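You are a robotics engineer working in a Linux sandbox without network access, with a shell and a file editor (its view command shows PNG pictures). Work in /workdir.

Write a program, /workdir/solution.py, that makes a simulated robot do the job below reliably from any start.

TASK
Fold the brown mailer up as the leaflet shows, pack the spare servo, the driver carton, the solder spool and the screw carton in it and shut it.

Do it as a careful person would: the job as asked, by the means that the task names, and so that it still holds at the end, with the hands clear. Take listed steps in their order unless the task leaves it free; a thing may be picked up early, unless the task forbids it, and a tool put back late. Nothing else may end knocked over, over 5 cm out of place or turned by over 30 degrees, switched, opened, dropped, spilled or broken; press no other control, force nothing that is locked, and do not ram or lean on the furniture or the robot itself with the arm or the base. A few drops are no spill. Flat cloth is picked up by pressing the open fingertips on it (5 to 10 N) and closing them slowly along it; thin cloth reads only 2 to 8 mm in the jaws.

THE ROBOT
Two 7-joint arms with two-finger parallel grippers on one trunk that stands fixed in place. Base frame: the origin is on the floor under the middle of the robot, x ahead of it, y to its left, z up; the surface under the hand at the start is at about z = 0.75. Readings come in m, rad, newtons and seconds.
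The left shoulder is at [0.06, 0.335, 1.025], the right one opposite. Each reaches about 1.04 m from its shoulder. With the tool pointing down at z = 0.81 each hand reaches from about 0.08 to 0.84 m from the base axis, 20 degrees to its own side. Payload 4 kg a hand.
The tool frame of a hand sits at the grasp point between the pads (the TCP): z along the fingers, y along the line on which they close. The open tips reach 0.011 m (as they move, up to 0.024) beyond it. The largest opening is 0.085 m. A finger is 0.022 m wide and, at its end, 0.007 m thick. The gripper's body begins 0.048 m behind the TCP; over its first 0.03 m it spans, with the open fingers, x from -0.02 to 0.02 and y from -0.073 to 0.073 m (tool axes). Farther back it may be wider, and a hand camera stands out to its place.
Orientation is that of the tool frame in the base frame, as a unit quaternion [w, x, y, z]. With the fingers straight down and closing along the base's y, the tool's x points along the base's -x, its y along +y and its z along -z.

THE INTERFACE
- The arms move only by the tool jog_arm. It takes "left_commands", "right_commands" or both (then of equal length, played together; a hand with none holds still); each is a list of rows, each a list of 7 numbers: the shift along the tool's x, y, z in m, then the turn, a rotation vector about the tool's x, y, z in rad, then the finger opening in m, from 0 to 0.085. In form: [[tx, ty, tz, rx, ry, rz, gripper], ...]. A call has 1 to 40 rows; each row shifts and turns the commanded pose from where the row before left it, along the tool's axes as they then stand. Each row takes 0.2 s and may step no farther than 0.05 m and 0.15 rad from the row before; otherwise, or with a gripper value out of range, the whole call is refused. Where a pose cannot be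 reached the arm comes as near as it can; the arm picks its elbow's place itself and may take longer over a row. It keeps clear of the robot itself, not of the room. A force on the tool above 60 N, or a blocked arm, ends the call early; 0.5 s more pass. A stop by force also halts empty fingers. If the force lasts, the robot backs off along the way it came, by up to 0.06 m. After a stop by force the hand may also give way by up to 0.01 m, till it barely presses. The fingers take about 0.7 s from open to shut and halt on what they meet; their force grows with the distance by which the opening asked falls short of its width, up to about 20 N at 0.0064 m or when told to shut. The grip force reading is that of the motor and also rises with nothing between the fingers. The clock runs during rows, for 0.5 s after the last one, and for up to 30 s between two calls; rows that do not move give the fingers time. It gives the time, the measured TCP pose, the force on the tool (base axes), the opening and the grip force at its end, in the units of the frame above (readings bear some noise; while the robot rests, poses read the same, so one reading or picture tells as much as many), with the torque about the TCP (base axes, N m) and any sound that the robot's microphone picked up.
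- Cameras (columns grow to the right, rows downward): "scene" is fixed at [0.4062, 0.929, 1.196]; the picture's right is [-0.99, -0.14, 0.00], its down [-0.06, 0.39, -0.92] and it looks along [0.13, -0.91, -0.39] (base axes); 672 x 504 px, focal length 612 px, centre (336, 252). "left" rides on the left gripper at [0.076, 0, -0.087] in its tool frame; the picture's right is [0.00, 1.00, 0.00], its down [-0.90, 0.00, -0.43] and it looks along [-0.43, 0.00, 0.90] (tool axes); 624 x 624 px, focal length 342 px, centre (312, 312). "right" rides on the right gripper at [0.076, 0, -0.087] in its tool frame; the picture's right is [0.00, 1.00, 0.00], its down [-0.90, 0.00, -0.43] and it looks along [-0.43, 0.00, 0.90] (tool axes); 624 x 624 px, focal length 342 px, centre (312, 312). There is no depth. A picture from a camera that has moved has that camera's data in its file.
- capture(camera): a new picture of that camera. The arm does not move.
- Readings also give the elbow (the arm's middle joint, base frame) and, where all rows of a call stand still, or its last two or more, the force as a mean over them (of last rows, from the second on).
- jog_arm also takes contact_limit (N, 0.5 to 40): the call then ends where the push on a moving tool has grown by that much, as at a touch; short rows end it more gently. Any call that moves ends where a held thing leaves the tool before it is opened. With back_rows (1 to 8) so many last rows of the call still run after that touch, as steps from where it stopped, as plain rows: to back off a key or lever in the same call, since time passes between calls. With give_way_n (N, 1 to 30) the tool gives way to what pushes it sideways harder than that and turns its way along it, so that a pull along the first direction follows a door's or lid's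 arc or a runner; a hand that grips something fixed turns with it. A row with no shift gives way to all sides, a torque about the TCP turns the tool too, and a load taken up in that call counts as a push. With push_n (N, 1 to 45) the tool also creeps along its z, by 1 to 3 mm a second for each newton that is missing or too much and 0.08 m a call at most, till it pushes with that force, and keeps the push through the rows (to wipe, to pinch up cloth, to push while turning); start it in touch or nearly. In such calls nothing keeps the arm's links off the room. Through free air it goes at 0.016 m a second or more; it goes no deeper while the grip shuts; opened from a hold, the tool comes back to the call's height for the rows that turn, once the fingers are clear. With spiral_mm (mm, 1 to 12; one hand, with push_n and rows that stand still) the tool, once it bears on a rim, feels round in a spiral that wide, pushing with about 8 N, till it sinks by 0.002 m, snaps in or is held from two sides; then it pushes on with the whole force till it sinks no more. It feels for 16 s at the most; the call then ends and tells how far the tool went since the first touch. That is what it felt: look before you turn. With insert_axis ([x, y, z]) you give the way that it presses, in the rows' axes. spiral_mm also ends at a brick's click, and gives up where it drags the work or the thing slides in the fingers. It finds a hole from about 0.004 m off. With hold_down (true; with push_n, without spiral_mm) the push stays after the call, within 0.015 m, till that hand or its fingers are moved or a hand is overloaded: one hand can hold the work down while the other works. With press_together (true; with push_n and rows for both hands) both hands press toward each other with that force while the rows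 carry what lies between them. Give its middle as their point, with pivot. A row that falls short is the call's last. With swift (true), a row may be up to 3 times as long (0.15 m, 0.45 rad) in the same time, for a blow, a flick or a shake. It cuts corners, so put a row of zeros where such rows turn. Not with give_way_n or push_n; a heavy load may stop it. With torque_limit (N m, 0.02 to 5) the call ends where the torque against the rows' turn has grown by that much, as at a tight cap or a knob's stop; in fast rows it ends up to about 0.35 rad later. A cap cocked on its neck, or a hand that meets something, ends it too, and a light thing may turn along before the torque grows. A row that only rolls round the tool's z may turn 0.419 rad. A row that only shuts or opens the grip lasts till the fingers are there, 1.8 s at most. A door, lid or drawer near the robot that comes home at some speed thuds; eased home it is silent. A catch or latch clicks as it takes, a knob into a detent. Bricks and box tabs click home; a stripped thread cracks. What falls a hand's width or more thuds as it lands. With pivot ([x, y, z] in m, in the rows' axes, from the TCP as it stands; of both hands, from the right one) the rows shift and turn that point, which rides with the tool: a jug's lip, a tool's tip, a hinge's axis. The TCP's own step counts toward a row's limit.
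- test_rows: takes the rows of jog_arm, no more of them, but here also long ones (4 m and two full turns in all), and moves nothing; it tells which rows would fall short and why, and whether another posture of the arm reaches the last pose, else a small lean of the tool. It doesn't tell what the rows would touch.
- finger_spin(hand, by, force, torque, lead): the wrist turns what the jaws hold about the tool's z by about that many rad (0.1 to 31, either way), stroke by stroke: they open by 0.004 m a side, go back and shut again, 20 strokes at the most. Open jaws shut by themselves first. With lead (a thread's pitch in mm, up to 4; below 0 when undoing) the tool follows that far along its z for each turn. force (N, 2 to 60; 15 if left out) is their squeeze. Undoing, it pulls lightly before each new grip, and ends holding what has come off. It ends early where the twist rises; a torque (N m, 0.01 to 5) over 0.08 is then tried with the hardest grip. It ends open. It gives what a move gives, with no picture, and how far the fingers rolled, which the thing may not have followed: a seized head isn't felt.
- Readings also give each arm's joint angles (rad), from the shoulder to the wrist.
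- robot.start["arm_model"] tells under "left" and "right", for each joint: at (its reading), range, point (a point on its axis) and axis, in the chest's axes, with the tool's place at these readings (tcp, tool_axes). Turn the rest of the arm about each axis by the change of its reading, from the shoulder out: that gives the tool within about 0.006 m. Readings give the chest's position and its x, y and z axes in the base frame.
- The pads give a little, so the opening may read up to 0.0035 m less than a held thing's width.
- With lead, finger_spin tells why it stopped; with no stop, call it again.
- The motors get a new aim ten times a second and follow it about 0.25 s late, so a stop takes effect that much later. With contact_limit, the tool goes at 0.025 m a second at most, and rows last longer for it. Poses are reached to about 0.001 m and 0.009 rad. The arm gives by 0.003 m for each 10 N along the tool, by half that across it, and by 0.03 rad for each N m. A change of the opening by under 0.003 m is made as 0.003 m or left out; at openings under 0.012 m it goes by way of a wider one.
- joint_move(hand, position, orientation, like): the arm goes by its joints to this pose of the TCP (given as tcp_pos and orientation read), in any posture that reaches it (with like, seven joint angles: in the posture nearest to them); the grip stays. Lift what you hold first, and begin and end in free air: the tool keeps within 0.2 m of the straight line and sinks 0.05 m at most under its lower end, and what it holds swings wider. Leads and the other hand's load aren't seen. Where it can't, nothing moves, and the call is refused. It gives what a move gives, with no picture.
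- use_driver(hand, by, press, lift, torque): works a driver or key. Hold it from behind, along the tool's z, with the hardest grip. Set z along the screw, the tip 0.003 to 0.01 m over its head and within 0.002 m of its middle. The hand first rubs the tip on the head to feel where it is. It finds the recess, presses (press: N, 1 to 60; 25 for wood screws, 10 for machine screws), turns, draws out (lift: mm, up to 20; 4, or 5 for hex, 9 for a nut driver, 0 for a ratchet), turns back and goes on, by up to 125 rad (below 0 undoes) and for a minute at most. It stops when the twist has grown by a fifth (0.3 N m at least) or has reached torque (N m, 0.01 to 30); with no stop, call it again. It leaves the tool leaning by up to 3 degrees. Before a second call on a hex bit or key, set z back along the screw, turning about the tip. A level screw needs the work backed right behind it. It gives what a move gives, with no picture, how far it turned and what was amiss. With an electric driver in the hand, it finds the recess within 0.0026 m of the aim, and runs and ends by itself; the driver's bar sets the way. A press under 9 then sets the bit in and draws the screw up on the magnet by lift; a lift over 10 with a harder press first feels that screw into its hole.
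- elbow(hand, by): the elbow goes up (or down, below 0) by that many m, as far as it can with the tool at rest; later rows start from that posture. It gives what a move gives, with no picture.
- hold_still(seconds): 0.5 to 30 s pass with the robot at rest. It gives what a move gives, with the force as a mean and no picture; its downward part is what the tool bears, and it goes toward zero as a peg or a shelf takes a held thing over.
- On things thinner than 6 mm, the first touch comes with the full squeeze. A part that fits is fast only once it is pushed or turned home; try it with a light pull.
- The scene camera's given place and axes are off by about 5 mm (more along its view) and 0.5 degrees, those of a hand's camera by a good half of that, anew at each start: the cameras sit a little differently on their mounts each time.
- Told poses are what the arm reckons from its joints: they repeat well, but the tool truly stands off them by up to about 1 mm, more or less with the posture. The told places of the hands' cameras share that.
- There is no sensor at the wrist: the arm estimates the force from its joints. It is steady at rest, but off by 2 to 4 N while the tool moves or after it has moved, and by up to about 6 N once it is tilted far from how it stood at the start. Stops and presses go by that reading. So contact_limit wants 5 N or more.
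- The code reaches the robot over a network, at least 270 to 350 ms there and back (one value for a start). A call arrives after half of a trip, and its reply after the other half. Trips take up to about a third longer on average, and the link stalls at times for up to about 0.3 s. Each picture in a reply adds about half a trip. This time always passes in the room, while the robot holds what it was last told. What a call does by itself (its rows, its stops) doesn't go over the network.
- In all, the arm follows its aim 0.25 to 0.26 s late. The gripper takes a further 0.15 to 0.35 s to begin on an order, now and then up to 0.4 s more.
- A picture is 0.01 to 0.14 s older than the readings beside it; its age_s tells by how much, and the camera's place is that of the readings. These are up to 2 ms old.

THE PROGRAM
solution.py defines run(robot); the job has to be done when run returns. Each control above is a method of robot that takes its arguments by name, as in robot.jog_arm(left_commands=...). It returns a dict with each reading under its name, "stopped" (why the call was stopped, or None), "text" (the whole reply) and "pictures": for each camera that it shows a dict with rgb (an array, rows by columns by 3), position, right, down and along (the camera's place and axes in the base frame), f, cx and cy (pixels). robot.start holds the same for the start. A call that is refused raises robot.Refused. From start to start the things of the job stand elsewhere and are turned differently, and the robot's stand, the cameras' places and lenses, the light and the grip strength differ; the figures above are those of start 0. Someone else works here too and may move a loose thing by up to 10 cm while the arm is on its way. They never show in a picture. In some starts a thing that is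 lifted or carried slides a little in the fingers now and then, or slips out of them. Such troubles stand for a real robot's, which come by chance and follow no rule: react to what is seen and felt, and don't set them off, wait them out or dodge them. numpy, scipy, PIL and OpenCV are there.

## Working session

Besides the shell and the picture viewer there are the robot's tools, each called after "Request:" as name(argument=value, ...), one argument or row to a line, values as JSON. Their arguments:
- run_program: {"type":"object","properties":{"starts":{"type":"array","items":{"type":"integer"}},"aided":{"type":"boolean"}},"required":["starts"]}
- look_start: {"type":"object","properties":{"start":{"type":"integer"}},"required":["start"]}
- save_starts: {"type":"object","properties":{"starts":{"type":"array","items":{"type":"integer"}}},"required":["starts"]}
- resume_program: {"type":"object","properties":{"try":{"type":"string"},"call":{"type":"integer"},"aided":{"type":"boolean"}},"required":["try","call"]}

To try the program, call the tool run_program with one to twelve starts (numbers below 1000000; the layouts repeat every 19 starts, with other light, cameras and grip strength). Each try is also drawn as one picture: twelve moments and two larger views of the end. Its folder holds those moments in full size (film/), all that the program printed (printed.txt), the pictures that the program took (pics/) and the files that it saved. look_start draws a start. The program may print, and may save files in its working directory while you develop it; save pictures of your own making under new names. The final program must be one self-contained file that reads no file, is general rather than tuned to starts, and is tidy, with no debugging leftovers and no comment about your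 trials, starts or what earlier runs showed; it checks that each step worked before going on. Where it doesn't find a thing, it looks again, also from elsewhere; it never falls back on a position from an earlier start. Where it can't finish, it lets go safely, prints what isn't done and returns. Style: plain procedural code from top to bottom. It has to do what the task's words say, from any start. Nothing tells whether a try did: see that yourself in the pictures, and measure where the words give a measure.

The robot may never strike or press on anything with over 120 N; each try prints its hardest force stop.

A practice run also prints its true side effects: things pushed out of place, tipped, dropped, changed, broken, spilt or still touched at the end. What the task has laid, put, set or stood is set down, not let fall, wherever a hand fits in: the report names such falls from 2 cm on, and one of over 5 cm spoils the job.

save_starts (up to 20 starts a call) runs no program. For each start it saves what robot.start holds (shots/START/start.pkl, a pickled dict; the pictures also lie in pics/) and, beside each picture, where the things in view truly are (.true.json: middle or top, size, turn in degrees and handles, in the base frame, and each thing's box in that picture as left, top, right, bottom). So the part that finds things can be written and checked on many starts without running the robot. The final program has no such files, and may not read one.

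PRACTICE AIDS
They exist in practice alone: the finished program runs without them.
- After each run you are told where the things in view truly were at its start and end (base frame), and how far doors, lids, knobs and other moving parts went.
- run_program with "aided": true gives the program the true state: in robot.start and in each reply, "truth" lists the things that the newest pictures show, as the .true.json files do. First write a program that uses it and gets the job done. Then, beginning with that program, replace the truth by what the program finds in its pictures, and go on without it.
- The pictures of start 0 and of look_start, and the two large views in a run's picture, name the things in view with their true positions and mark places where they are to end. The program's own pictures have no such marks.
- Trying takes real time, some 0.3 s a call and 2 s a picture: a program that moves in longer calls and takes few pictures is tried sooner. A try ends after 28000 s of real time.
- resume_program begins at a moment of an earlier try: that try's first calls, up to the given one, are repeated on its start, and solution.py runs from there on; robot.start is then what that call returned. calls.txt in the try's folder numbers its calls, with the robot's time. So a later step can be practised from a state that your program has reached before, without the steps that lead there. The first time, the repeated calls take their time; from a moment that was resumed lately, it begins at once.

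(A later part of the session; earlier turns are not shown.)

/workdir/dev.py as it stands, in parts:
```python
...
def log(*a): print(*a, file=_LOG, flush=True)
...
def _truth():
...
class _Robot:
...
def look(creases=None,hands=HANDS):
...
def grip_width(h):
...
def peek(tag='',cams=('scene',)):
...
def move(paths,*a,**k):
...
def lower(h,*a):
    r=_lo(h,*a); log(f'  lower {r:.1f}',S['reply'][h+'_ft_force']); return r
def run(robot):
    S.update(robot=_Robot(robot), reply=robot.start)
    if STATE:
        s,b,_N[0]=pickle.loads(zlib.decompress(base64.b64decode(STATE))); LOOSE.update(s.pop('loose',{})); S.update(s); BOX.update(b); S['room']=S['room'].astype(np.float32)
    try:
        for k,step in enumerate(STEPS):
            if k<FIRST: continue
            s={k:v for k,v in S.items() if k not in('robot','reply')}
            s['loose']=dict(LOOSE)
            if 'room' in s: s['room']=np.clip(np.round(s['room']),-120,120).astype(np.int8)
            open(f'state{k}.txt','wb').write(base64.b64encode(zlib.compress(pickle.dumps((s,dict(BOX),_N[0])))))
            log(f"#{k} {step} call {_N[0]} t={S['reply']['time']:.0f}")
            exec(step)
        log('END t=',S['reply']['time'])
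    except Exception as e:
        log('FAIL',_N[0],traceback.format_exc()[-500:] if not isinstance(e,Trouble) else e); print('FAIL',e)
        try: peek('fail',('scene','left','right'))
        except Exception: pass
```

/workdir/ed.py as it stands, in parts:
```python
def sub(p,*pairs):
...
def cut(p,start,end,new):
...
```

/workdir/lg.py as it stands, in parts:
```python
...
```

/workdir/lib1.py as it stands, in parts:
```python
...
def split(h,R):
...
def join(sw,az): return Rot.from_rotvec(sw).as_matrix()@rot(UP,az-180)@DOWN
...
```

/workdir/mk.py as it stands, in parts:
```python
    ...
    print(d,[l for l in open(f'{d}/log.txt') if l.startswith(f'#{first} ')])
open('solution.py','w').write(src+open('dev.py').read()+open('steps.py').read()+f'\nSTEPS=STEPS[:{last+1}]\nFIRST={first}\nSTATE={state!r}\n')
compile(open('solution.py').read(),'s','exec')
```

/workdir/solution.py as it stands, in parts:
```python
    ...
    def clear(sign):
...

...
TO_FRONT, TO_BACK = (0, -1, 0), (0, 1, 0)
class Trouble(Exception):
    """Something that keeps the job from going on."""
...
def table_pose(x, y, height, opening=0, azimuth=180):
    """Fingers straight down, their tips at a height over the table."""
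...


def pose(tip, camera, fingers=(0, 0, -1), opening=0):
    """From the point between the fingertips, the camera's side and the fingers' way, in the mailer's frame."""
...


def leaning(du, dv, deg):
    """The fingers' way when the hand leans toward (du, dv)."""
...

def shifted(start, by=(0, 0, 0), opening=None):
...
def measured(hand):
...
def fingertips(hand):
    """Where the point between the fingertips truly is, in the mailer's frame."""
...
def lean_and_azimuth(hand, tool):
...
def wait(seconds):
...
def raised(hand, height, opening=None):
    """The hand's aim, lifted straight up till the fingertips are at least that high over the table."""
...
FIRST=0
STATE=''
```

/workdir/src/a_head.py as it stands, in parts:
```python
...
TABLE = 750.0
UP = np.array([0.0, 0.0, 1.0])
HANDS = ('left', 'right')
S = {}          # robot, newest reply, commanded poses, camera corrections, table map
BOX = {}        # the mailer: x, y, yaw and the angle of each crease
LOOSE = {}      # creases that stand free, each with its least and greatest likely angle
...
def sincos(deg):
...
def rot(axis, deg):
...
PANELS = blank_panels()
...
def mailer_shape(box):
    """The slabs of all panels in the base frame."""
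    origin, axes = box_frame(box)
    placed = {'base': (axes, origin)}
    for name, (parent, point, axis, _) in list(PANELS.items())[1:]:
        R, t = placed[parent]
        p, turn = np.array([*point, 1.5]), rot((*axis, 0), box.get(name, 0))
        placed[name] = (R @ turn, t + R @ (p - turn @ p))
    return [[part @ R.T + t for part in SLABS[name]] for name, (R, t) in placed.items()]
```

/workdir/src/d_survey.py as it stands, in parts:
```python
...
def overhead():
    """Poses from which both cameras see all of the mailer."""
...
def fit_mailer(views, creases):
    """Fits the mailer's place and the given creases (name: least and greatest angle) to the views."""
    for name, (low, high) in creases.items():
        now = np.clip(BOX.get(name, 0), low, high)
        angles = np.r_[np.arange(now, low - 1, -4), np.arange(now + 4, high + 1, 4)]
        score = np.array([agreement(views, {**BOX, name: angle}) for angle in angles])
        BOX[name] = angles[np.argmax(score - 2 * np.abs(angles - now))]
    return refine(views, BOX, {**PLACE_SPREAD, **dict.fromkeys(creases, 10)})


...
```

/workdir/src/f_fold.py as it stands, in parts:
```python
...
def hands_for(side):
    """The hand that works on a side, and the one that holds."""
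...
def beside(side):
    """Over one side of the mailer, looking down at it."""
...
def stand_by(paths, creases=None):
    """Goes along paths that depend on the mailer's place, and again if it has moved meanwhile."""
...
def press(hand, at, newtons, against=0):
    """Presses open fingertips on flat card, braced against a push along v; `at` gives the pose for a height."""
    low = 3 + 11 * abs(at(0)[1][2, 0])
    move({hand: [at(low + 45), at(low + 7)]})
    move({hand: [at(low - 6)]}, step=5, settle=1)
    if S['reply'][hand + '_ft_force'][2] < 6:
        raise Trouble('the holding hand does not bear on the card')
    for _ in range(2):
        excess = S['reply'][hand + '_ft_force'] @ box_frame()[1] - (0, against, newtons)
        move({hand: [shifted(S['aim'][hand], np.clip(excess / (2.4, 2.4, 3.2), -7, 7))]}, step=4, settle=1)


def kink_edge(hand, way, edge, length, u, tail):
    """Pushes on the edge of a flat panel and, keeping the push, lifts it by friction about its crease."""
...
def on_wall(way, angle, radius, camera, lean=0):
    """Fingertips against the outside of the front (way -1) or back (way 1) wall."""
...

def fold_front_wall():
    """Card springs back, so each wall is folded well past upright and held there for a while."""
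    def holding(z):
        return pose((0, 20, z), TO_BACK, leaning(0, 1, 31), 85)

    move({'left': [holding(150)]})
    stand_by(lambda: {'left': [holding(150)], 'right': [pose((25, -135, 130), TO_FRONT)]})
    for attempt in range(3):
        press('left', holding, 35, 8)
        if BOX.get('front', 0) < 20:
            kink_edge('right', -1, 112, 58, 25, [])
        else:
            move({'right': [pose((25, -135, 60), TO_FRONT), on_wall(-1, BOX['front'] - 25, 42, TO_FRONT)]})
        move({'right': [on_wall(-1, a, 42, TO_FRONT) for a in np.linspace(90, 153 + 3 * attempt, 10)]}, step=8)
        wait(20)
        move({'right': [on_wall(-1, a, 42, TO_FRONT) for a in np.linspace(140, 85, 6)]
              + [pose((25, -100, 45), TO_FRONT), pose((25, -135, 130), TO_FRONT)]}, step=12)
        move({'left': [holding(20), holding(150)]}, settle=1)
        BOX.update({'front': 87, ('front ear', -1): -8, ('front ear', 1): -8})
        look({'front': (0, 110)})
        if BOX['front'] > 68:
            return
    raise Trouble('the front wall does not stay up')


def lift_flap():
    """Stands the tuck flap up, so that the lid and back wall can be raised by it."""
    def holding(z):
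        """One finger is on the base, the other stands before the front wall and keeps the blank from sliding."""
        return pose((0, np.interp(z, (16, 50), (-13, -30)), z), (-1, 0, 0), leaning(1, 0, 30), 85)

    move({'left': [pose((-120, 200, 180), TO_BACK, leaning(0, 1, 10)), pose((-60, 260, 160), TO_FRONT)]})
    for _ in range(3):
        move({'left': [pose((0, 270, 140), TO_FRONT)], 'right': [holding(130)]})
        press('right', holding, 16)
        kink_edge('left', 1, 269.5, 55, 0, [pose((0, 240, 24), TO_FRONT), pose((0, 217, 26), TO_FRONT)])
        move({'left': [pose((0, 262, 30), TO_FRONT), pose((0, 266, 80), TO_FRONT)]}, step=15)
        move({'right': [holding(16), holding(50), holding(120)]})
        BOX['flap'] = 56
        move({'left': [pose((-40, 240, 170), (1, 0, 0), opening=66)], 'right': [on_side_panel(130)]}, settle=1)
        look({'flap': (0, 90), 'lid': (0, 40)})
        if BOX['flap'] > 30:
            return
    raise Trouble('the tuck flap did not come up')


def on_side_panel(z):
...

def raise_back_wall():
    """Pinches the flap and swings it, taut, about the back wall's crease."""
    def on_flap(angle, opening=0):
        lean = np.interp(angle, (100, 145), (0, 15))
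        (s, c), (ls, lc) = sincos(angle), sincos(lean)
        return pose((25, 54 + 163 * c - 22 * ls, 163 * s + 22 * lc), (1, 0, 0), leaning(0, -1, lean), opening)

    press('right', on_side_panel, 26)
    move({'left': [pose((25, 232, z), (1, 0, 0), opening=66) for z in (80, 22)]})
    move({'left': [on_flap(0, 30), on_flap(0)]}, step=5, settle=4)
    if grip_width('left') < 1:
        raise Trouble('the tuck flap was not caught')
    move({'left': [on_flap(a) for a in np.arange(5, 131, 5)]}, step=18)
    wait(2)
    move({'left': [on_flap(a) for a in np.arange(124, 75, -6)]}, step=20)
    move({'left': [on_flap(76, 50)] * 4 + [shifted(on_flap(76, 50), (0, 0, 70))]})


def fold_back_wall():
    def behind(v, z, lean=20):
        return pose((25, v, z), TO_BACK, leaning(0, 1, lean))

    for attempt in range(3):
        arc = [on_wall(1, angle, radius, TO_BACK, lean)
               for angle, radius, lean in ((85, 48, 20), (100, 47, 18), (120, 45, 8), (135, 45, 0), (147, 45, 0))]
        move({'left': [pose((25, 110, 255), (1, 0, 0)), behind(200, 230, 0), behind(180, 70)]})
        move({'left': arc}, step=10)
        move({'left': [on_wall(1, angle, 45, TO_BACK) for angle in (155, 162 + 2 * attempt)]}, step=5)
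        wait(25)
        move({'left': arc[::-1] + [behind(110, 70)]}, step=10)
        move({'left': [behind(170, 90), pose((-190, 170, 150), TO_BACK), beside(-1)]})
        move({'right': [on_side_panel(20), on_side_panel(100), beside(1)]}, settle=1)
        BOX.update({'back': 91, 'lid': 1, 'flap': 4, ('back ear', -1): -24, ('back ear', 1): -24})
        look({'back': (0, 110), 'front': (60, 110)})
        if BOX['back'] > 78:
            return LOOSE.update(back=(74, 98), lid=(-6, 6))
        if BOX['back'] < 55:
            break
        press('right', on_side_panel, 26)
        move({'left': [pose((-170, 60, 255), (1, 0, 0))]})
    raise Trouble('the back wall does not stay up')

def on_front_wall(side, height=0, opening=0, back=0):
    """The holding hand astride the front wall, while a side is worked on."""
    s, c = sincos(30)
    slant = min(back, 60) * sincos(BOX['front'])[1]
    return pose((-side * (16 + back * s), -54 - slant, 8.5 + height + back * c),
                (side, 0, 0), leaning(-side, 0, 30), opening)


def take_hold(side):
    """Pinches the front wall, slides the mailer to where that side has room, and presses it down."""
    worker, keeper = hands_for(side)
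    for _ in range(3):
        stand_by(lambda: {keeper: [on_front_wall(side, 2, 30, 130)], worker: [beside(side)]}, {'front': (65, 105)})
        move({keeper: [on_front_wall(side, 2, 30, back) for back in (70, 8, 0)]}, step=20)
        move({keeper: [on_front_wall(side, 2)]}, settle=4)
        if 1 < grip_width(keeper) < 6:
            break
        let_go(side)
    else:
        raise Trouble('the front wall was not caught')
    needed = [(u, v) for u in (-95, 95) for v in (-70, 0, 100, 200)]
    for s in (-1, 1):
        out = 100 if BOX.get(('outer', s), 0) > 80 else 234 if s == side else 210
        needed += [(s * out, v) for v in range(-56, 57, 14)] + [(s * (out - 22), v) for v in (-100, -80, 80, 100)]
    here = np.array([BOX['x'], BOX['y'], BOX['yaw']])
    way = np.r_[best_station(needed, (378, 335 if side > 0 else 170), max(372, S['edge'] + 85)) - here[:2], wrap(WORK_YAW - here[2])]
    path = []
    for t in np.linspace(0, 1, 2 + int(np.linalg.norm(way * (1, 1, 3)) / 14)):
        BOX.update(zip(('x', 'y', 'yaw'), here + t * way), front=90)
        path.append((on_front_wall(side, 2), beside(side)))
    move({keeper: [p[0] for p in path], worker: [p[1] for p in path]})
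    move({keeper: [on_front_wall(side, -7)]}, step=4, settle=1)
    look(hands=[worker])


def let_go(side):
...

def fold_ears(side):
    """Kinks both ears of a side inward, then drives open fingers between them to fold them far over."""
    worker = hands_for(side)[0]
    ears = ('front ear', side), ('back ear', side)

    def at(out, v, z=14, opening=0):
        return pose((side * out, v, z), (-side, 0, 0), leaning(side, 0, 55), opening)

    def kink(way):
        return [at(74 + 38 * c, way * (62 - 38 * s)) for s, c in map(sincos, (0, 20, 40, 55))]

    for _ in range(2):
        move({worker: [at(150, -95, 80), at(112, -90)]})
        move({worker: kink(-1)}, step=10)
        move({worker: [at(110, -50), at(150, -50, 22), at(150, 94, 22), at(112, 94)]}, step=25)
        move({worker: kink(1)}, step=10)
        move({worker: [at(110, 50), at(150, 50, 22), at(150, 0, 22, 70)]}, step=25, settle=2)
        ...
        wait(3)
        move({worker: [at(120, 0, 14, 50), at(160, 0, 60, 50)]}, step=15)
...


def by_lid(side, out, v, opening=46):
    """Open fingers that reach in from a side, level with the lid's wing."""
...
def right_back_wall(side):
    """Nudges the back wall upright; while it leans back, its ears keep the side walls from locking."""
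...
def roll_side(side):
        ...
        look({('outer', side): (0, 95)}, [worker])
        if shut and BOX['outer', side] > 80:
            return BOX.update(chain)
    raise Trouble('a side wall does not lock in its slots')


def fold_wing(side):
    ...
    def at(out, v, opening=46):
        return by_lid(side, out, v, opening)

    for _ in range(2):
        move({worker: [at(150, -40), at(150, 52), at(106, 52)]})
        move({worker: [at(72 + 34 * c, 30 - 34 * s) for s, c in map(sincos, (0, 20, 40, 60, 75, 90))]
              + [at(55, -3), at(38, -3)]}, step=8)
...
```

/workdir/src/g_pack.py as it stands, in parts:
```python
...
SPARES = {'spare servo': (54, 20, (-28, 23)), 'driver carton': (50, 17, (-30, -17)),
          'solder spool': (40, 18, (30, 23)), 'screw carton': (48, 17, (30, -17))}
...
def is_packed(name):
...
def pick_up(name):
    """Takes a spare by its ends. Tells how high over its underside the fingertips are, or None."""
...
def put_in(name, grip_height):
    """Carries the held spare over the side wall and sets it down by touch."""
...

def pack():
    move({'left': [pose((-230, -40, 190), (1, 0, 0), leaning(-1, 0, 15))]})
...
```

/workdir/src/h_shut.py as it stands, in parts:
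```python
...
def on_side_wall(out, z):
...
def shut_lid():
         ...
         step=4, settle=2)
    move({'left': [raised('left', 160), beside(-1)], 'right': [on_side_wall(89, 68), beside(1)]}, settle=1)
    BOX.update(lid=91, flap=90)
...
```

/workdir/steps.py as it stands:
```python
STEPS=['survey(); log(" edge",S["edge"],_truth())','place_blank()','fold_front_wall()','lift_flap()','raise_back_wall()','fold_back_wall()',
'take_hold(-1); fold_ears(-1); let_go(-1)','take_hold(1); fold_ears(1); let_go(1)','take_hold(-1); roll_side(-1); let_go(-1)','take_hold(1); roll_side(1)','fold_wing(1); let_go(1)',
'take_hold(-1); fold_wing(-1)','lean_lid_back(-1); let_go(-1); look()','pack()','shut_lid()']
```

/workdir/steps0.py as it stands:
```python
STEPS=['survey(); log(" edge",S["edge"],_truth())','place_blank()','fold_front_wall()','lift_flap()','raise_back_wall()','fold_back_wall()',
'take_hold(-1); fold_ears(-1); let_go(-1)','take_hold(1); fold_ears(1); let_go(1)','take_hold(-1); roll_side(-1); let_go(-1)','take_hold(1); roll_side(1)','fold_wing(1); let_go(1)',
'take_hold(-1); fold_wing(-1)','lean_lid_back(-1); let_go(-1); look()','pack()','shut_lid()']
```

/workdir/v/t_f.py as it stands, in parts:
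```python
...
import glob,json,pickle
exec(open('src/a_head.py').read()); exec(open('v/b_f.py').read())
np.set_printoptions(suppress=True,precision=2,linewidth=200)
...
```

```bash
cd /workdir && python3 lg.py 053_start0; ls runs/053_start12 runs/053_start12/film; cat runs/053_start12/printed.txt; tail -20 runs/053_start12/calls.txt | cut -c1-250
```

```text
== runs/053_start0
#0 survey(); log(" edge",S["edge"],_truth()) call 0 t=0
 edge 285.0 err -0.1,0.6,-0.1 | 
#1 place_blank() call 27 t=53
 look@32 q[0.93] (458,174,61)  err 0.4,0.9,0.0 | 
 look@40 q[0.96] (495,206,-15)  err -1.5,-0.4,-0.6 | 
 look@43 q[0.91] (496,206,-14)  err -1.1,-0.5,-0.3 | 
 look@51 q[0.95] (414,196,-90)  err -0.8,-1.4,-0.1 | 
#2 fold_front_wall() call 51 t=95
 look@55 q[0.99] (414,195,-90)  err 0.1,-0.7,-0.1 | 
  press left [-0.5  5.2 29.4] [ 0.5 19.9  7.9]
  kinked [ 0.9 20.2  7.9] F[-0.2  5.9 29. ] [  26.1 -116.3   25.1] F[  2.5 -11.5  -0.6]
 look@70 q[0.88] (416,195,-90) FW~86 err -0.2,-0.1,0.1 | FW=84
#3 lift_flap() call 70 t=152
  press right [ 1.4  0.7 13. ] [ -0.4 -12.7   6.2]
  kinked [ -0.8 219.9  28.3] F[-0.1  6.1  1.6] [ -2.1 -20.1   6.3] F[ 1.5 -6.9 13.4]
 look@87 q[0.84] (416,194,-88) TF~45 LID~1 err -0.9,-1.1,0.4 | TF=46
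#4 raise_back_wall() call 87 t=191
  press right [ 1.4 -1.  22.1] [168.2  -1.4   7.8]
  g raise_back_wall 3.3
#5 fold_back_wall() call 97 t=219
   !!104 stopped in row 3 (right hand): LTT
 look@107 q[0.7, 0.7, 0.7] (415,193,-87) BW~92 FW~81 err -0.2,-0.1,-0.3 | 
#6 take_hold(-1); fold_ears(-1); let_go(-1) call 107 t=270
 look@110 q[0.7, 0.7, 0.7] (415,193,-87) BW~91 LID~2 FW~81 err 0.2,-0.3,-0.3 | FW=81 RBE=-26 TF=6
 look@115 q[0.75, 0.75] (372,182,-90) BW~89 LID~2 err 0.2,-1.0,-0.1 | BW=90 FW=90
 look@125 q[0.85] (373,183,-90) BW~84 LID~0 LFE~87 LBE~87 err 0.3,-0.5,0.0 | BW=84 LBE=84 LFE=89
#7 take_hold(1); fold_ears(1); let_go(1) call 127 t=318
 look@130 q[0.74, 0.74, 0.74] (373,182,-90) BW~83 LID~1 FW~84 err -0.1,-0.7,0.1 | FW=84
 look@135 q[0.68, 0.71, 0.71] (375,319,-90) BW~82 LID~2 err -0.6,-0.7,-0.3 | FW=90
 look@145 q[0.79] (375,319,-90) BW~84 LID~-1 RFE~87 RBE~87 err -1.0,-0.7,-0.4 | RBE=86 RFE=88
#8 take_hold(-1); roll_side(-1); let_go(-1) call 147 t=367
 look@150 q[0.91] (375,319,-91) BW~83 LID~0 FW~85 err 0.1,-0.3,-0.7 | FW=84
 look@155 q[0.82] (372,182,-90) BW~83 LID~-0 err 0.8,-1.4,-0.0 | FW=90
  g roll_side 9.6
 look@170 q[0.96] (373,183,-91) BW~88 LID~2 LOW~88 err -0.3,-1.2,-0.1 | BW=89 LIW=100 LOW=90 LWT=79
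#9 take_hold(1); roll_side(1) call 172 t=430
 look@175 q[0.9] (373,183,-91) BW~88 LID~2 FW~90 err -0.3,-0.4,-0.2 | LBE=90
 look@180 q[0.81] (375,319,-91) BW~89 LID~1 err -0.5,-0.6,-0.7 | 
   lift186 right -0.32>-0.32 dt1.1 Fz -1>0 1>1
   lift188 right -0.31>-0.21 dt4.2 Fz 0>-0 1>1
  g roll_side 9.3
 look@198 q[0.94] (375,318,-90) BW~91 LID~1 ROW~89 err 0.7,-1.5,0.8 | BW=91 RFE=90 RIW=101 ROW=90
#10 fold_wing(1); let_go(1) call 198 t=493
   !!200 heard: click, click
  g fold_wing 7.2
 look@204 q[0.93] (377,321,-90) BW~92 LID~-4 RLW~95 err 0.5,-0.8,-0.9 | LWT=81 RIW=99
#11 take_hold(-1); fold_wing(-1) call 206 t=516
 look@209 q[0.92] (376,321,-90) BW~89 LID~-0 FW~90 err 0.2,-0.6,-0.2 | RBE=90 RLW=98 RWT=80
 look@214 q[0.95] (377,170,-90) BW~89 LID~0 err -0.8,-0.7,-0.2 | LIW=98
  g fold_wing 7.5
 look@220 q[0.95] (379,169,-91) BW~92 LID~-3 LLW~95 err -0.2,-1.0,0.5 | 
#12 lean_lid_back(-1); let_go(-1); look() call 220 t=547
   !!223 heard: click, click
 look@225 q[0.96] (379,170,-90) BW~94 LID~-43 TF~56 err -0.7,-0.9,0.5 | BW=89
 look@229 q[0.99] (381,168,-91) BW~92 LID~-42 TF~56 err -0.0,-1.4,0.2 | LLW=98
#13 pack() call 229 t=569
  spare @233 r330 err[ 5.1 -3.2] yaw-1 L48 m1 f6
  spare @236 r150 err[ 1.5 -1.5] yaw0 L48 m1 f6
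  spare @238 r60 err[ 0.9 -4.5] yaw0 L50 m1 f6
  lower 0.0 [-0.8, -0.6, 0.7]
  g pick_up 54.0
  lower 0.0 [-1.4, -1.1, 4.4]
  spare @248 r80 err[ 0.  -1.9] yaw-1 L49 m1 f0 true[-29.3  26.   13. ] -92 tilt0
  driver@250 r330 err[ 1.3 -3.9] yaw0 L53 m1 f6
  driver@253 r150 err[ 0.3 -2.4] yaw0 L51 m1 f6
  driver@255 r60 err[ 0.6 -4.4] yaw-0 L51 m1 f6
  lower 0.0 [0.0, -0.5, 1.1]
  g pick_up 49.2
  lower 4.2 [0.5, -0.6, 1.3]
  driver@265 r80 err[-0.3 -0.5] yaw-2 L51 m1 f0 true[-31.8 -13.1  11. ] -91 tilt0
  solder@267 r330 err[ 5.7 -2.4] yaw-33 L48 m1 f6
  solder@270 r150 err[ 0.4 -1.2] yaw74 L41 m1 f6
  solder@272 r60 err[ 3.1 -2.9] yaw-60 L46 m1 f6
  lower 0.0 [0.2, -0.5, 1.5]
  g pick_up 39.6
  lower 3.9 [-1.2, -1.0, 2.2]
  solder@282 r80 err[ 0.9 -2.4] yaw-72 L44 m1 f0 true[29.7 23.8 12. ] -133 tilt0
  screw @284 r330 err[ 7.2 -9.3] yaw35 L56 m1 f6
  screw @287 r150 err[ 1.  -2.3] yaw1 L50 m1 f6
  screw @289 r60 err[ 0.9 -4.7] yaw-1 L50 m1 f6
  lower 0.0 [-0.8, -0.8, 2.0]
  g pick_up 48.0
  lower 2.6 [-0.9, 0.4, 1.8]
  screw @299 r80 err[-1.4 -1.4] yaw4 L49 m1 f0 true[ 29.3 -15.3  11. ] -91 tilt0
#14 shut_lid() call 299 t=704
 look@302 q[0.98] (381,169,-91) BW~92 LID~-42 TF~56 err 0.5,-1.2,0.2 | 
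   !!309 stopped in row 7 (left hand): LTT
 look@316 q[0.9] (374,177,-88) LID~61 TF~101 err -0.0,0.2,-0.1 | 
END t= 745.0
runs/053_start12:
calls.txt
film
film.png
log.txt
look033.jpg
look041.jpg
look045.jpg
pics
printed.txt
solution.py
state0.txt
state1.txt
state2.txt

runs/053_start12/film:
00_0s.png
01_26s.png
02_33s.png
03_49s.png
04_60s.png
05_71s.png
06_76s.png
07_88s.png
08_101s.png
09_113s.png
10_120s.png
11_123s.png
FAIL a move was stopped: stopped in row 3 (left hand): the force on the tool passed its limit at 60 N (the readings are from after the stop); the commanded pose is now the measured one
39 93.0 s jog_arm
40 93.3 s capture
41 93.8 s capture
42 100.8 s jog_arm
43 103.3 s jog_arm
44 103.7 s capture
45 104.2 s capture
46 106.3 s jog_arm
47 107.9 s jog_arm
48 109.6 s jog_arm
49 111.0 s jog_arm
50 112.7 s jog_arm
51 114.3 s jog_arm
52 116.1 s jog_arm
53 117.4 s jog_arm
54 119.8 s jog_arm
55 121.2 s jog_arm
56 121.6 s capture
57 122.1 s capture
58 122.6 s capture
```

View /workdir/runs/053_start0/look316.jpg

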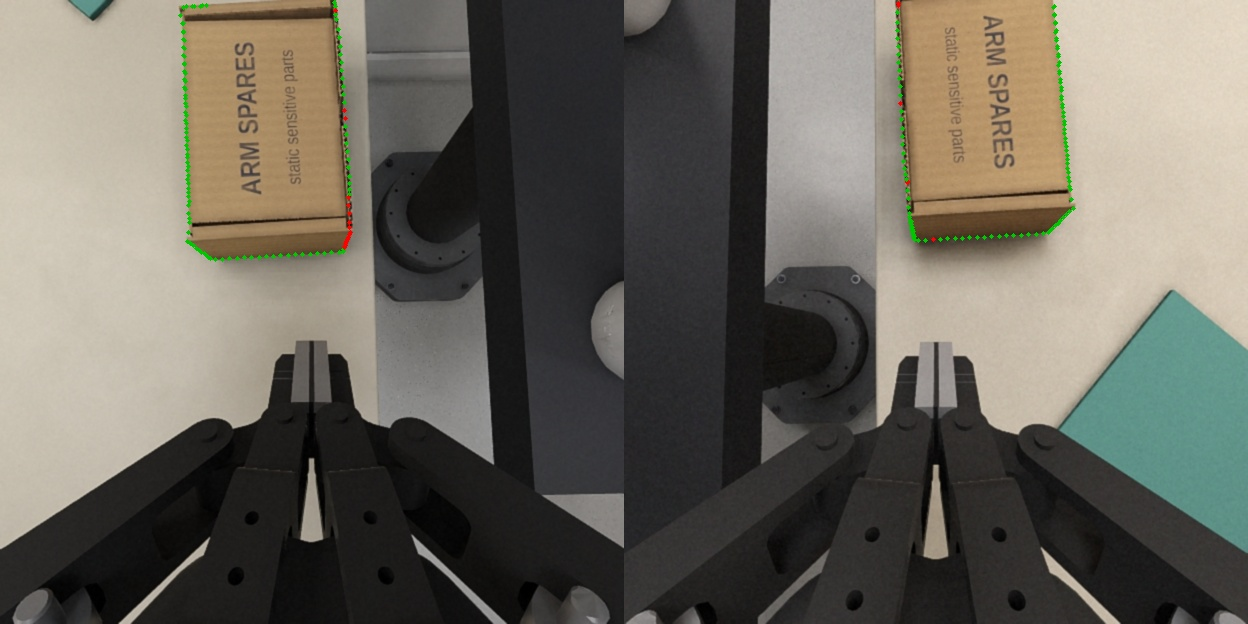

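```bash
cd /workdir && python3 lg.py 051 8 | cut -c1-170; python3 lg.py 052 | cut -c1-170 | head -40; cat model.py | head -40
```

```text
== runs/051_start0
#8 take_hold(-1); roll_side(-1); let_go(-1) call 168 t=383
 look@171 q[0.89] (375,319,-91) BW~82 LID~0 FW~84 err -0.1,-1.1,-0.6 | FW=84
  g take_hold 2.7
 look@176 q[0.82] (371,183,-90) BW~81 LID~0 err 0.0,-0.7,-0.1 | FW=90
   lift178 left 0.73>0.73 dt1.1 Fz -0>-0 3>4
   lift180 left 0.75>0.74 dt1.4 Fz 2>0 2>2
      (+2 alike)
  g roll_side 9.6
 look@192 q[0.83] (371,184,-90) BW~81 LID~-0 LOW~50 err -0.1,-1.0,-0.4 | LIW=64 LOW=52
   lift194 left 0.73>0.73 dt1.1 Fz 1>1 3>3
      (+1 alike)
   lift198 left 0.74>0.73 dt1.4 Fz -1>-0 1>1
      (+1 alike)
   lift202 left 0.71>0.66 dt2.0 Fz 1>-0 14>14
  g roll_side 9.3
 look@209 q[0.83] (371,185,-91) BW~81 LID~-1 LOW~51 err -0.3,-1.1,-0.6 | LIW=71
   lift211 left 0.73>0.73 dt1.2 Fz 1>1 2>3
   lift213 left 0.75>0.74 dt1.6 Fz 2>-0 1>1
   lift215 left 0.75>0.73 dt1.4 Fz -0>1 0>0
   lift217 left 0.73>0.73 dt1.2 Fz 1>1 16>16
   lift219 left 0.71>0.66 dt2.1 Fz 1>-2 15>15
  g roll_side 9.3
 look@226 q[0.81] (370,186,-91) BW~81 LID~-1 LOW~51 err -0.3,-1.6,-0.6 | 
FAIL 226 a side wall does not lock in its slots
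 peek fail err -0.3,-1.6,-0.6 | LWT=38 l:[-169.5  -39.9  150.4] F[-0.4 -0.1  0.3] g0.0 r:[ 14.8 -53.1   7.7] F[ 1.8  0.7 13.1] g3.3
== runs/051_start1
#8 take_hold(-1); roll_side(-1); let_go(-1) call 143 t=326
 look@146 q[0.84] (375,316,-90) BW~82 LID~-1 FW~85 err 1.5,-0.1,0.2 | FW=84
  g take_hold 2.9
 look@151 q[0.87] (379,170,-90) BW~82 LID~-1 err 1.5,0.6,-0.0 | FW=90
   lift153 left 0.72>0.72 dt1.1 Fz 2>2 1>2
      (+4 alike)
  g roll_side 9.6
 look@168 q[0.94] (382,172,-91) BW~83 LID~1 LOW~89 err 1.1,0.6,-0.6 | LIW=108 LOW=90 LWT=71
#9 take_hold(1); roll_side(1) call 170 t=385
 look@173 q[0.85] (383,173,-91) BW~82 LID~3 FW~90 err 0.7,-0.1,0.3 | LBE=90
  g take_hold 2.9
 look@178 q[0.78] (375,317,-90) BW~83 LID~0 err 1.5,-0.2,-0.1 | 
   lift180 right -0.28>-0.28 dt1.2 Fz 18>17 -1>-0
      (+2 alike)
  g roll_side 9.1
 look@194 q[0.93] (372,315,-89) BW~85 LID~-0 ROW~89 err 2.9,-1.6,1.2 | BW=85 RFE=90 RIW=104 ROW=90
#10 fold_wing(1); let_go(1) call 194 t=440
  g fold_wing 7.2
 look@200 q[0.78] (374,316,-89) BW~89 LID~-4 RLW~95 err 2.5,-0.6,-0.1 | BW=87 LIW=88 LOW=84 LWT=46 RIW=102
#11 take_hold(-1); fold_wing(-1) call 202 t=466
 look@205 q[0.65, 0.62, 0.62] (383,324,-91) BW~85 LID~-1 FW~93 err 1.2,-1.4,0.2 | FW=88 LIW=64 RBE=90 RLW=98 RWT=77
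 look@208 q[0.6, 0.59, 0.59] (386,323,-91) BW~88 LID~-3 FW~87 err 1.8,2.2,0.4 | 
  g take_hold 2.9
 look@213 q[0.7, 0.41, 0.41] (379,171,-91) BW~87 LID~-1 err 1.1,0.3,-0.7 | FW=90
   !!216 stopped in row 8 (left hand): LTT
  g fold_wing 8.4
 look@220 q[0.63, 0.44, 0.44] (379,170,-89) BW~80 LID~1 LLW~95 err 4.2,0.3,0.5 | BW=83 RIW=100 RWT=79
#12 lean_lid_back(-1); let_go(-1); look() call 220 t=505
 look@225 q[0.65, 0.44, 0.44] (379,171,-90) BW~85 LID~-37 TF~56 err 1.8,1.0,0.1 | BW=85 LBE=86
 look@229 q[0.64, 0.63, 0.63] (380,168,-90) BW~86 LID~-35 TF~56 err 1.6,-0.3,0.4 | LLW=99 LOW=47 LWT=44
END t= 529.0
== runs/051_start13
#8 take_hold(-1); roll_side(-1); let_go(-1) call 154 t=355
 look@157 q[0.91] (377,272,-90) BW~83 LID~-0 FW~83 err 0.3,0.9,0.3 | FW=83
  g take_hold 2.9
 look@162 q[0.86] (377,169,-89) BW~82 LID~-0 err 1.0,1.0,0.7 | FW=90
   lift164 left 0.72>0.72 dt1.2 Fz 1>1 4>4
      (+3 alike)
  g roll_side 9.2
 look@178 q[0.94] (379,169,-89) BW~84 LID~1 LOW~89 err -1.0,0.7,-0.5 | BW=84 LIW=109 LOW=90 LWT=69
#9 take_hold(1); roll_side(1) call 180 t=418
 look@183 q[0.89] (381,167,-89) BW~83 LID~1 FW~83 err -0.1,0.7,0.0 | FW=83 LIW=65 LOW=51 LWT=48
  g take_hold 12.7
   !!186 stopped in row 2 (left hand): the force on the tool passed its limit at 60 N (the readings are from after the stop)
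FAIL 186 a move was stopped: stopped in row 2 (left hand): the force on the tool passed its limit at 60 N (the readings are from after the stop)
 peek fail err 3.8,-5.3,1.0 | BW=89 LWT=38 l:[-16.3 -48.6  24.5] F[-3.6 -2.4  1.6] g25.6 r:[166.9 -43.7 149.1] F[ 0.8 -0.6  1.7] g0.0
== runs/052_start0
#8 take_hold(-1); roll_side(-1); wait(10); peek("later",_CAMS); let_go(-1) call 168 t=383
 look@171 q[0.89] (375,319,-91) BW~82 LID~1 FW~84 err -0.1,-1.0,-0.6 | FW=84 LFE=88 RBE=85 RFE=87 TF=5
  g take_hold 3.3
 look@176 q[0.82] (371,183,-91) BW~81 LID~0 err 0.3,-0.7,-0.6 | BW=81 FW=90 LBE=83
 peek right_3 err 0.3,-0.7,-0.6 |  l:[-85.5  65.   99.7] F[1.8 0.9 0. ] g46.5 r:[ 16.  -53.2   9.2] F[ 2.7 -1.9 13.4] g2.7
 peek right_4 err 0.3,-0.7,-0.6 | BW=93 LLW=10 LID=7 l:[-85.4  19.2 100.5] F[-0.   4.   2.8] g47.1 r:[ 15.8 -53.1   9. ] F[ 3.  -1.9 14.1] g2.7
 peek right_5 err 0.3,-0.7,-0.6 | BW=90 LLW=1 LID=1 l:[-169.8  -40.5  150.4] F[ 0.3 -1.1  0.9] g0.0 r:[ 15.6 -53.    9. ] F[ 2.1 -1.4 13.2] g2.7
 peek roll_s26 err 0.3,0.3,0.4 |  l:[-220.7   -7.3   76.7] F[-1.3 -1.4  1.1] g0.0 r:[ 15.4 -53.9   9.2] F[0.3 1.5 2. ] g2.7
 peek roll_s27 err -0.7,0.3,0.4 tilt5 | ROW=5 l:[-227.8   -7.7    8.9] F[-0.3 -1.   0.5] g0.0 r:[ 17.5 -55.   14.7] F[1.8 0.4 2.1] g2.7
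 peek roll_s28 err -1.7,0.3,0.4 tilt5 | LIW=2 LOW=5 LWT=3 l:[-191.4   -7.7    8.8] F[-3.6  0.3 -0.3] g0.0 r:[ 17.2 -54.6  14.7] F[2.5 0.5 1. ] g2.7
 peek roll_s29 err -0.7,0.3,0.4 | BW=88 LIW=6 LOW=11 LWT=7 ROW=1 l:[-191.4   -7.9    9.1] F[-3.1  0.2 -0.5] g0.0 r:[ 15.6 -54.2   8.8] F[ 6.8 -1.5 15.6] g2.7
 peek roll_s30 err -0.7,-0.7,0.4 | LBE=90 LFE=90 LIW=15 LOW=90 LWT=43 l:[-72.   -8.   64.1] F[-1.8  0.2  2.1] g38.1 r:[ 15.8 -53.9   8.6] F[ 6.5 -0.6 14.7] g3.3
 peek roll_s32 err -0.7,-0.7,0.4 | BW=86 LIW=35 LWT=99 l:[-61.5  14.9  25.4] F[ 0.6 -0.1  2. ] g46.8 r:[ 15.3 -53.7   8.5] F[ 5.7 -0.6 14.5] g3.3
 peek roll_s33 err 0.3,-0.7,0.4 | LIW=49 l:[-65.5  14.4  13.4] F[ 0.9 -1.   1. ] g38.4 r:[ 15.  -53.6   8.5] F[ 5.5 -0.2 14.1] g3.3
 peek roll_s34 err 0.3,-0.7,0.4 | LIW=109 LWT=71 l:[-80.4  14.4  15.3] F[-2.9 -0.5  0.1] g9.6 r:[ 14.5 -53.5   8.2] F[ 4.7 -0.2 13.7] g3.3
  g roll_side 9.6
 peek roll_s37 err 0.3,-0.7,0.4 | LIW=101 LWT=78 l:[-78.4  14.7  16. ] F[0.2 1.7 0.7] g20.4 r:[ 14.5 -53.3   8.1] F[ 4.5  0.1 13.8] g3.3
 peek roll_s38 err 0.3,-0.7,0.4 |  l:[-78.8 -10.8  95.4] F[0.9 0.3 1.1] g20.4 r:[ 14.4 -53.4   8.1] F[ 4.1  0.4 12.4] g3.3
 peek roll_s39 err 0.3,-0.7,0.4 |  l:[-169.5  -40.3  150.5] F[-0.5  0.6 -2.1] g0.0 r:[ 14.3 -53.4   8. ] F[ 4.4 -0.1 13.2] g3.3
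 look@219 q[0.97] (371,184,-92) BW~86 LID~2 LOW~88 err -0.6,-1.1,-0.5 | 
 peek later err 0.4,-1.0,-0.5 |  l:[-167.8  -42.9  150.4] F[-0.5  0.6 -2.1] g0.0 r:[ 15.9 -52.7   7.8] F[ 3.5  0.2 12.8] g3.3
END t= 472.9
import numpy as np
from scipy.spatial import cKDTree
def box(c,h,R=np.eye(3)): return (np.array(c,float),np.array(h,float),R)
def link(a,b,t,w):
    a=np.array([0,*a]);b=np.array([0,*b]);d=b-a;L=np.linalg.norm(d);d/=L
    return box((a+b)/2,[w,t,L/2+t*0.6],np.column_stack([[1,0,0],np.cross(d,[1,0,0]),d]))
def hand(g):
    "boxes in the tool frame (mm)"
    B={}; T=138.4
    y=g/2-5.5; z=np.sqrt(57.5**2-y*y); a=np.arctan2(37,44)-np.arctan2(y,z)
    for s in (1,-1):
        j=np.array([13.2+y,60.9+z-T]); m=lambda p:(s*p[0],p[1])
        B[f'pad{s}']=box([0,s*(g/2+3.5),j[1]+25.7],[11,3.5,18.75])
        B[f'back{s}']=box([0,s*(g/2+10),j[1]+19],[10,3,19.5])
        B[f'spring{s}']=link(m((13.2,60.9-T)),m(j),6,19)
        o=j+[18,-6.5]; c=np.array([30.6+31.5*np.cos(a)+3.76*np.sin(a),54.9+31.5*np.sin(a)-3.76*np.cos(a)-T])
        B[f'foll{s}']=link(m(j),m(o),6.5,13)
        B[f'coupler{s}']=link(m(o),m(c),6.5,13.5)
        B[f'driver{s}']=link(m((30.6,54.9-T)),m(c),6.5,8)
    B['palm']=box([0,0,57-T],[21,40,17])
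    for k in range(3):
        t=np.radians(30*k); R=np.array([[np.cos(t),-np.sin(t),0],[np.sin(t),np.cos(t),0],[0,0,1]])
        B[f'body{k}']=box([0,0,-65-T],[38,10,105],R); R=R@np.array([[0,-1,0],[1,0,0],[0,0,1]]); B[f'body{k+3}']=box([0,0,-65-T],[38,10,105],R)
    B['block']=box([-45,0,-102],[12,18,19])
    t=np.radians(-25.5); B['cam']=box([76+5,0,-87-11],[14,18,13],np.array([[np.cos(t),0,np.sin(t)],[0,1,0],[-np.sin(t),0,np.cos(t)]]))
    B['mount']=box([56,0,-150],[22,46,14]); B['bracket']=box([58,0,-122],[22,10,14])
    return B
def world(pose):
    p,R,g=pose; return {k:(p+R@c,h,R@r) for k,(c,h,r) in hand(g).items()}
def surf(b,step=3):
    c,h,R=b; P=[]
    for i in range(3):
        j,k=(i+1)%3,(i+2)%3
        u,v=np.meshgrid(np.linspace(-h[j],h[j],int(2*h[j]/step)+2),np.linspace(-h[k],h[k],int(2*h[k]/step)+2))
        for s in (1,-1):
            q=np.zeros((u.size,3)); q[:,i]=s*h[i]; q[:,j]=u.ravel(); q[:,k]=v.ravel(); P.append(q)
    return np.vstack(P)@R.T+c
def sdf(b,P):
    c,h,R=b; q=np.abs((P-c)@R)-h
```

```bash
cd /workdir && cp -r src v/src_053
python3 - <<'E'
from ed import *
cut('f_fold.py','def fold_front_wall','def lift_flap','''def fold_front_wall():
    """Card springs back, so each wall is folded well past upright and held there for a while."""
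    def holding(z):
        return pose((0, 20, z), TO_BACK, leaning(0, 1, 31), 85)

    def pushing(v, z):
        return pose((25, v, z), TO_FRONT)

    move({'left': [holding(150)]})
    stand_by(lambda: {'left': [holding(150)], 'right': [pushing(-135, 130)]})
    for attempt in range(3):
        press('left', holding, 30, 8)
        kink_edge('right', -1, 112, 58, 25, [pushing(-103, 35), pushing(-98, 42), pushing(-91, 47)])
        move({'right': [on_wall(-1, a, 42, TO_FRONT) for a in np.linspace(90, 153 + 3 * attempt, 10)]}, step=8)
        wait(20)
        move({'right': [on_wall(-1, a, 42, TO_FRONT) for a in np.linspace(140, 85, 6)]
              + [pushing(-100, 45), pushing(-135, 130)]}, step=12)
        move({'left': [holding(20), holding(150)]}, settle=1)
        BOX.update({'front': 87, ('front ear', -1): -8, ('front ear', 1): -8})
        look({'front': (0, 110)})
        if BOX['front'] > 68:
            return
    raise Trouble('the front wall does not stay up')


''')
cut('f_fold.py','def raise_back_wall','def on_front_wall','''def raise_back_wall():
    """Pinches the flap and swings it, taut, about the back wall's crease."""
    def on_flap(angle, opening=0):
        lean = np.interp(angle, (100, 145), (0, 15))
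        (s, c), (ls, lc) = sincos(angle), sincos(lean)
        return pose((25, 54 + 163 * c - 22 * ls, 163 * s + 22 * lc), (1, 0, 0), leaning(0, -1, lean), opening)

    first = max(0, BOX['back'] + 0.64 * BOX['lid'] - 3)
    above = [shifted(on_flap(first, 66), (0, np.interp(first, (0, 30), (15, 0)), z)) for z in (58, 0)]
    move({'left': [raised('left', above[0][0][2] - TABLE)] + above})
    move({'left': [on_flap(first, 30), on_flap(first)]}, step=5, settle=4)
    if grip_width('left') < 1:
        raise Trouble('the tuck flap was not caught')
    move({'left': [on_flap(a) for a in np.arange(first + 5, 131, 5)]}, step=18)
    wait(2)
    if grip_width('left') < 1:
        raise Trouble('the tuck flap slipped from the fingers')
    move({'left': [on_flap(a) for a in np.arange(124, 75, -6)]}, step=20)
    move({'left': [on_flap(76, 50)] * 4 + [shifted(on_flap(76, 50), (0, 0, 70))]})


def fold_back_wall():
    def behind(v, z, lean=20):
        return pose((25, v, z), TO_BACK, leaning(0, 1, lean))

    for attempt in range(3):
        if BOX['back'] + BOX['lid'] + BOX['flap'] < 30:
            lift_flap()
        press('right', on_side_panel, 26)
        if BOX['back'] < 50:
            raise_back_wall()
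        else:
            move({'left': [raised('left', 255)]})
        arc = [on_wall(1, angle, radius, TO_BACK, lean)
               for angle, radius, lean in ((85, 48, 20), (100, 47, 18), (120, 45, 8), (135, 45, 0), (147, 45, 0))]
        move({'left': [pose((25, 110, 255), (1, 0, 0)), behind(200, 230, 0), behind(180, 70)]})
        move({'left': arc}, step=10)
        move({'left': [on_wall(1, angle, 45, TO_BACK) for angle in (155, 162 + 2 * attempt)]}, step=5)
        wait(25)
        move({'left': arc[::-1] + [behind(110, 70)]}, step=10)
        move({'left': [behind(170, 90), pose((-190, 170, 150), TO_BACK), beside(-1)]})
        move({'right': [on_side_panel(20), on_side_panel(100), beside(1)]}, settle=1)
        BOX.update({'back': 91, 'lid': 1, 'flap': 4, ('back ear', -1): -24, ('back ear', 1): -24})
        look({'back': (0, 110), 'front': (60, 110)})
        if BOX['back'] > 78:
            return LOOSE.update(back=(74, 98), lid=(-6, 6))
    raise Trouble('the back wall does not stay up')


''')
sub('a_head.py',("BOX = {}        # the mailer: x, y, yaw and the angle of each crease","BOX = {}        # the mailer: x, y, yaw and the angle of each crease"),
 ("turn = np.array([*point, 1.5]), rot((*axis, 0), box.get(name, 0))","turn = np.array([*point, 1.5]), rot((*axis, 0), box[name])"))
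sub('d_survey.py',("np.clip(BOX.get(name, 0), low, high)","np.clip(BOX[name], low, high)"))
sub('f_fold.py',("BOX.get(('outer', s), 0) > 80","BOX['outer', s] > 80"),
 ("""        if shut and BOX['outer', side] > 80:
            return BOX.update(chain)
""","""        if shut and BOX['outer', side] > 80:
            return LOOSE.update({('outer', side): (42, 90)})
"""),
 ("""    for _ in range(3):
        right_back_wall(side)
""","""    if ('outer', side) in LOOSE and BOX['outer', side] > 80:
        return
    for _ in range(3):
        right_back_wall(side)
"""),
 ("""    worker, keeper = hands_for(side)
    for _ in range(3):
        stand_by(lambda: {keeper: [on_front_wall(side, 2, 30, 130)], worker: [beside(side)]}, {'front': (65, 105)})
""","""    worker, keeper = hands_for(side)
    for _ in range(3):
        stand_by(lambda: {keeper: [on_front_wall(side, 2, 30, 130)], worker: [beside(side)]}, {'front': (65, 105)})
        if has_sprung(-side):
            raise Trouble('a side wall has sprung open')
"""),
 ("def take_hold(side):","""def has_sprung(side):
    \"\"\"Whether a side wall that was locked has come open again.\"\"\"
    return ('outer', side) in LOOSE and BOX['outer', side] < 75


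def take_hold(side):"""),
 ("def fold_ears(side):","""def while_held(side, *folds):
    take_hold(side)
    for fold in folds:
        fold(side)
    let_go(side)


def fold_ears(side):"""),
 ("""        return by_lid(side, out, v, opening)

    for _ in range(2):""","""        return by_lid(side, out, v, opening)

    if BOX['wing', side] > 75:
        return
    for _ in range(2):"""),
 ("""    for _ in range(2):
        move({worker: [pose((side * 170, 20, 250), (-side, 0, 0), opening=70), on_flap(2, 0, 70, 50), on_flap(2, 0, 70)]})
        move({worker: [on_flap(2, 0)]}, settle=5)
        move({worker: list(map(on_flap, np.linspace(10, 85, 9), np.linspace(3, 25, 9)))
""","""    for _ in range(2):
        first = 2 - BOX['lid']
        move({worker: [pose((side * 170, 20, 250), (-side, 0, 0), opening=70), on_flap(first, 0, 70, 50), on_flap(first, 0, 70)]})
        move({worker: [on_flap(first, 0)]}, settle=5)
        move({worker: list(map(on_flap, np.linspace(first + 8, 85, 9), np.linspace(3, 25, 9)))
"""))
sub('f_fold.py',("first = 2 - BOX['lid']","first = max(2, -BOX['lid'])"))
cut('g_pack.py','def pack',None,'''def pack(name):
    stand_by(lambda: {'left': [pose((-230, -40, 190), (1, 0, 0), leaning(-1, 0, 15))]}) if False else None
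''')
cut('g_pack.py','def pack',None,'''def pack(name):
    move({'left': [pose((-230, -40, 190), (1, 0, 0), leaning(-1, 0, 15))]})
    if name in S and is_packed(name):
        return
    for _ in range(5):
        grip_height = pick_up(name)
        if grip_height is not None:
            S['carrying'] = True
            put_in(name, grip_height)
            S['carrying'] = False
            if is_packed(name):
                return
    raise Trouble(f'the {name} could not be put in')
''')
cut('h_shut.py',"    move({'left': [raised('left', 160), beside(-1)]",None,'''    side_view = pose((-180, -54, 110), (1, 0, 0), leaning(-1, 0, 55))
    move({'left': [raised('left', 160), beside(-1), side_view], 'right': [on_side_wall(89, 68), beside(1)]}, settle=1)
    BOX.update(lid=91, flap=90)
    look({'lid': (-49, 91), 'flap': (30, 110)})
    move({'left': [beside(-1)]})
    if BOX['lid'] < 83 or BOX['flap'] < 75:
        raise Trouble('the lid is not shut with its flap inside')
''')
open('src/x_run.py','w').write('''

# ---------------------------------------------------------------- the job

def back_off():
    """Sets down what is carried, frees both hands, the upper one first, and takes them up over the mailer."""
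    S['aim'] = {hand: (*measured(hand), aim[2]) for hand, aim in S['aim'].items()}
    if S.pop('carrying', False) and grip_width('right') > 12:
        lower('right', shifted(S['aim']['right'], UP * -fingertips('right')[2]))
    for hand in sorted(HANDS, key=lambda hand: -fingertips(hand)[2]):
        place, tool, opening = S['aim'][hand]
        if grip_width(hand) > opening + 1:
            opening = min(85, grip_width(hand) + 14)
            move({hand: [(place, tool, opening)]}, settle=4)
        if fingertips(hand)[2] < 220:
            move({hand: [(place - 60 * tool[:, 2], tool, opening)]}, step=15)
    move({hand: [raised(hand, 240)] for hand in HANDS})
    move({hand: [table_pose(*path[0][0][:2], 240, 85, lean_and_azimuth(hand, S['aim'][hand][1])[1])] + path
          for hand, path in overhead().items()}, settle=1)


def recover(creases):
    """Clears the hands after a trouble and sees how the mailer stands now."""
    for _ in range(3):
        try:
            if 'room' in S:
                back_off()
                look(creases)
            return
        except (Trouble, S['robot'].Refused):
            continue


def list_steps():
    """Each step in words, the creases that it may leave half done, and the call that does it."""
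    steps = [('find the flat mailer', {}, survey),
             ('slide it to where there is room', {}, place_blank),
             ('fold up the front wall', {'front': (0, 110)}, fold_front_wall),
             ('fold up the back wall', {'back': (0, 110), 'lid': (-20, 60), 'flap': (0, 90)}, fold_back_wall)]
    for side, hand in zip((-1, 1), HANDS):
        ears = {(ear, side): (-28, 92) for ear in ('front ear', 'back ear')}
        steps.append((f'fold in the {hand} ears', ears, while_held, side, fold_ears))
    return steps + [
        ('lock the left side wall', {('outer', -1): (0, 90)}, while_held, -1, roll_side),
        ('lock the right side wall and fold the right wing', {('outer', 1): (0, 90), ('wing', 1): (0, 95)},
         while_held, 1, roll_side, fold_wing),
        ('fold the left wing and the tuck flap', {('wing', -1): (0, 95), 'lid': (-60, 10), 'flap': (0, 75)},
         while_held, -1, fold_wing, lean_lid_back),
        *[(f'pack the {name}', {}, pack, name) for name in SPARES],
        ('shut the lid', {'lid': (-49, 91), 'flap': (30, 110)}, shut_lid)]


def work_through(steps):
    troubles = 0
    while steps and troubles < 4:
        words, creases, step, *details = steps[0]
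        try:
            step(*details)
            steps, troubles = steps[1:], 0
        except (Trouble, S['robot'].Refused) as trouble:
            print(f'While trying to {words}: {trouble}')
            troubles += 1
            recover(creases)
        for side in filter(has_sprung, (-1, 1)):
            del LOOSE['outer', side]
            steps.insert(0, ('lock a side wall again', {('outer', side): (0, 90)}, while_held, side, roll_side))
    return steps


def run(robot):
    for table in (S, BOX, LOOSE):
        table.clear()
    S.update(robot=robot, reply=robot.start)
    BOX.update(dict.fromkeys(PANELS, 0))
    left_over = work_through(list_steps())
    print('Not done: ' + '; '.join(step[0] for step in left_over) if left_over else 'The mailer is folded, packed and shut.')
''')
import os; os.remove('src/y_run.py')
s=open('dev.py').read()
s=s[:s.index('def run(robot):')]+'''_rec=recover
def recover(c):
    log('TROUBLE',_N[0],traceback.format_exc().strip().split('\\n')[-1][:120])
    try: peek('trouble',('scene',))
    except Exception as e: log(' nopeek',e)
    _rec(c); _NREC[0]+=1
    if _NREC[0]>=MAXREC: raise RuntimeError('enough')
_NREC=[0]; MAXREC=5
def _wrap(k,st):
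    def f(*a):
        s={k:v for k,v in S.items() if k not in('robot','reply')}
        s['loose']=dict(LOOSE)
        if 'room' in s: s['room']=np.clip(np.round(s['room']),-120,120).astype(np.int8)
        import os
        if not os.path.exists(f'state{k}.txt'):
            open(f'state{k}.txt','wb').write(base64.b64encode(zlib.compress(pickle.dumps((s,dict(BOX),_N[0])))))
        log(f"#{k} {st[0]} call {_N[0]} t={S['reply']['time']:.0f}")
        st[2](*a)
        if k==0: log(' edge',S['edge'],_truth())
    return (st[0],st[1],f,*st[3:])
def run(robot):
    S.update(robot=_Robot(robot), reply=robot.start); BOX.update(dict.fromkeys(PANELS,0))
    if STATE:
        s,b,_N[0]=pickle.loads(zlib.decompress(base64.b64decode(STATE))); LOOSE.update(s.pop('loose',{})); S.update(s); BOX.update(b); S['room']=S['room'].astype(np.float32)
    try:
        left=work_through([_wrap(k,st) for k,st in enumerate(list_steps())][FIRST:LAST+1])
        log('END t=',S['reply']['time'],'LEFT' if left else '',[s[0] for s in left][:1])
        exec(AFTER)
    except Exception as e:
        log('FAIL',_N[0],traceback.format_exc()[-500:] if not isinstance(e,RuntimeError) else e); print('FAIL',e)
'''
open('dev.py','w').write(s)
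open('steps.py','w').write("AFTER=''\n"); open('steps0.py','w').write("AFTER=''\n")
sub('mk.py',("STEPS=STEPS[:{last+1}]","LAST={last}"))
E
python3 mk.py && python3 -c "
import solution as s
print([ (k,x[0]) for k,x in enumerate(s.list_steps())])"; grep -n "BOX.get\|find_blank" src/*.py; rm -f log.txt
```

```text
[(0, 'find the flat mailer'), (1, 'slide it to where there is room'), (2, 'fold up the front wall'), (3, 'fold up the back wall'), (4, 'fold in the left ears'), (5, 'fold in the right ears'), (6, 'lock the left side wall'), (7, 'lock the right side wall and fold the right wing'), (8, 'fold the left wing and the tuck flap'), (9, 'pack the spare servo'), (10, 'pack the driver carton'), (11, 'pack the solder spool'), (12, 'pack the screw carton'), (13, 'shut the lid')]
src/d_survey.py:58:def find_blank(views):
src/d_survey.py:144:        if not find_blank([mark_card(view) for view in views]):
```

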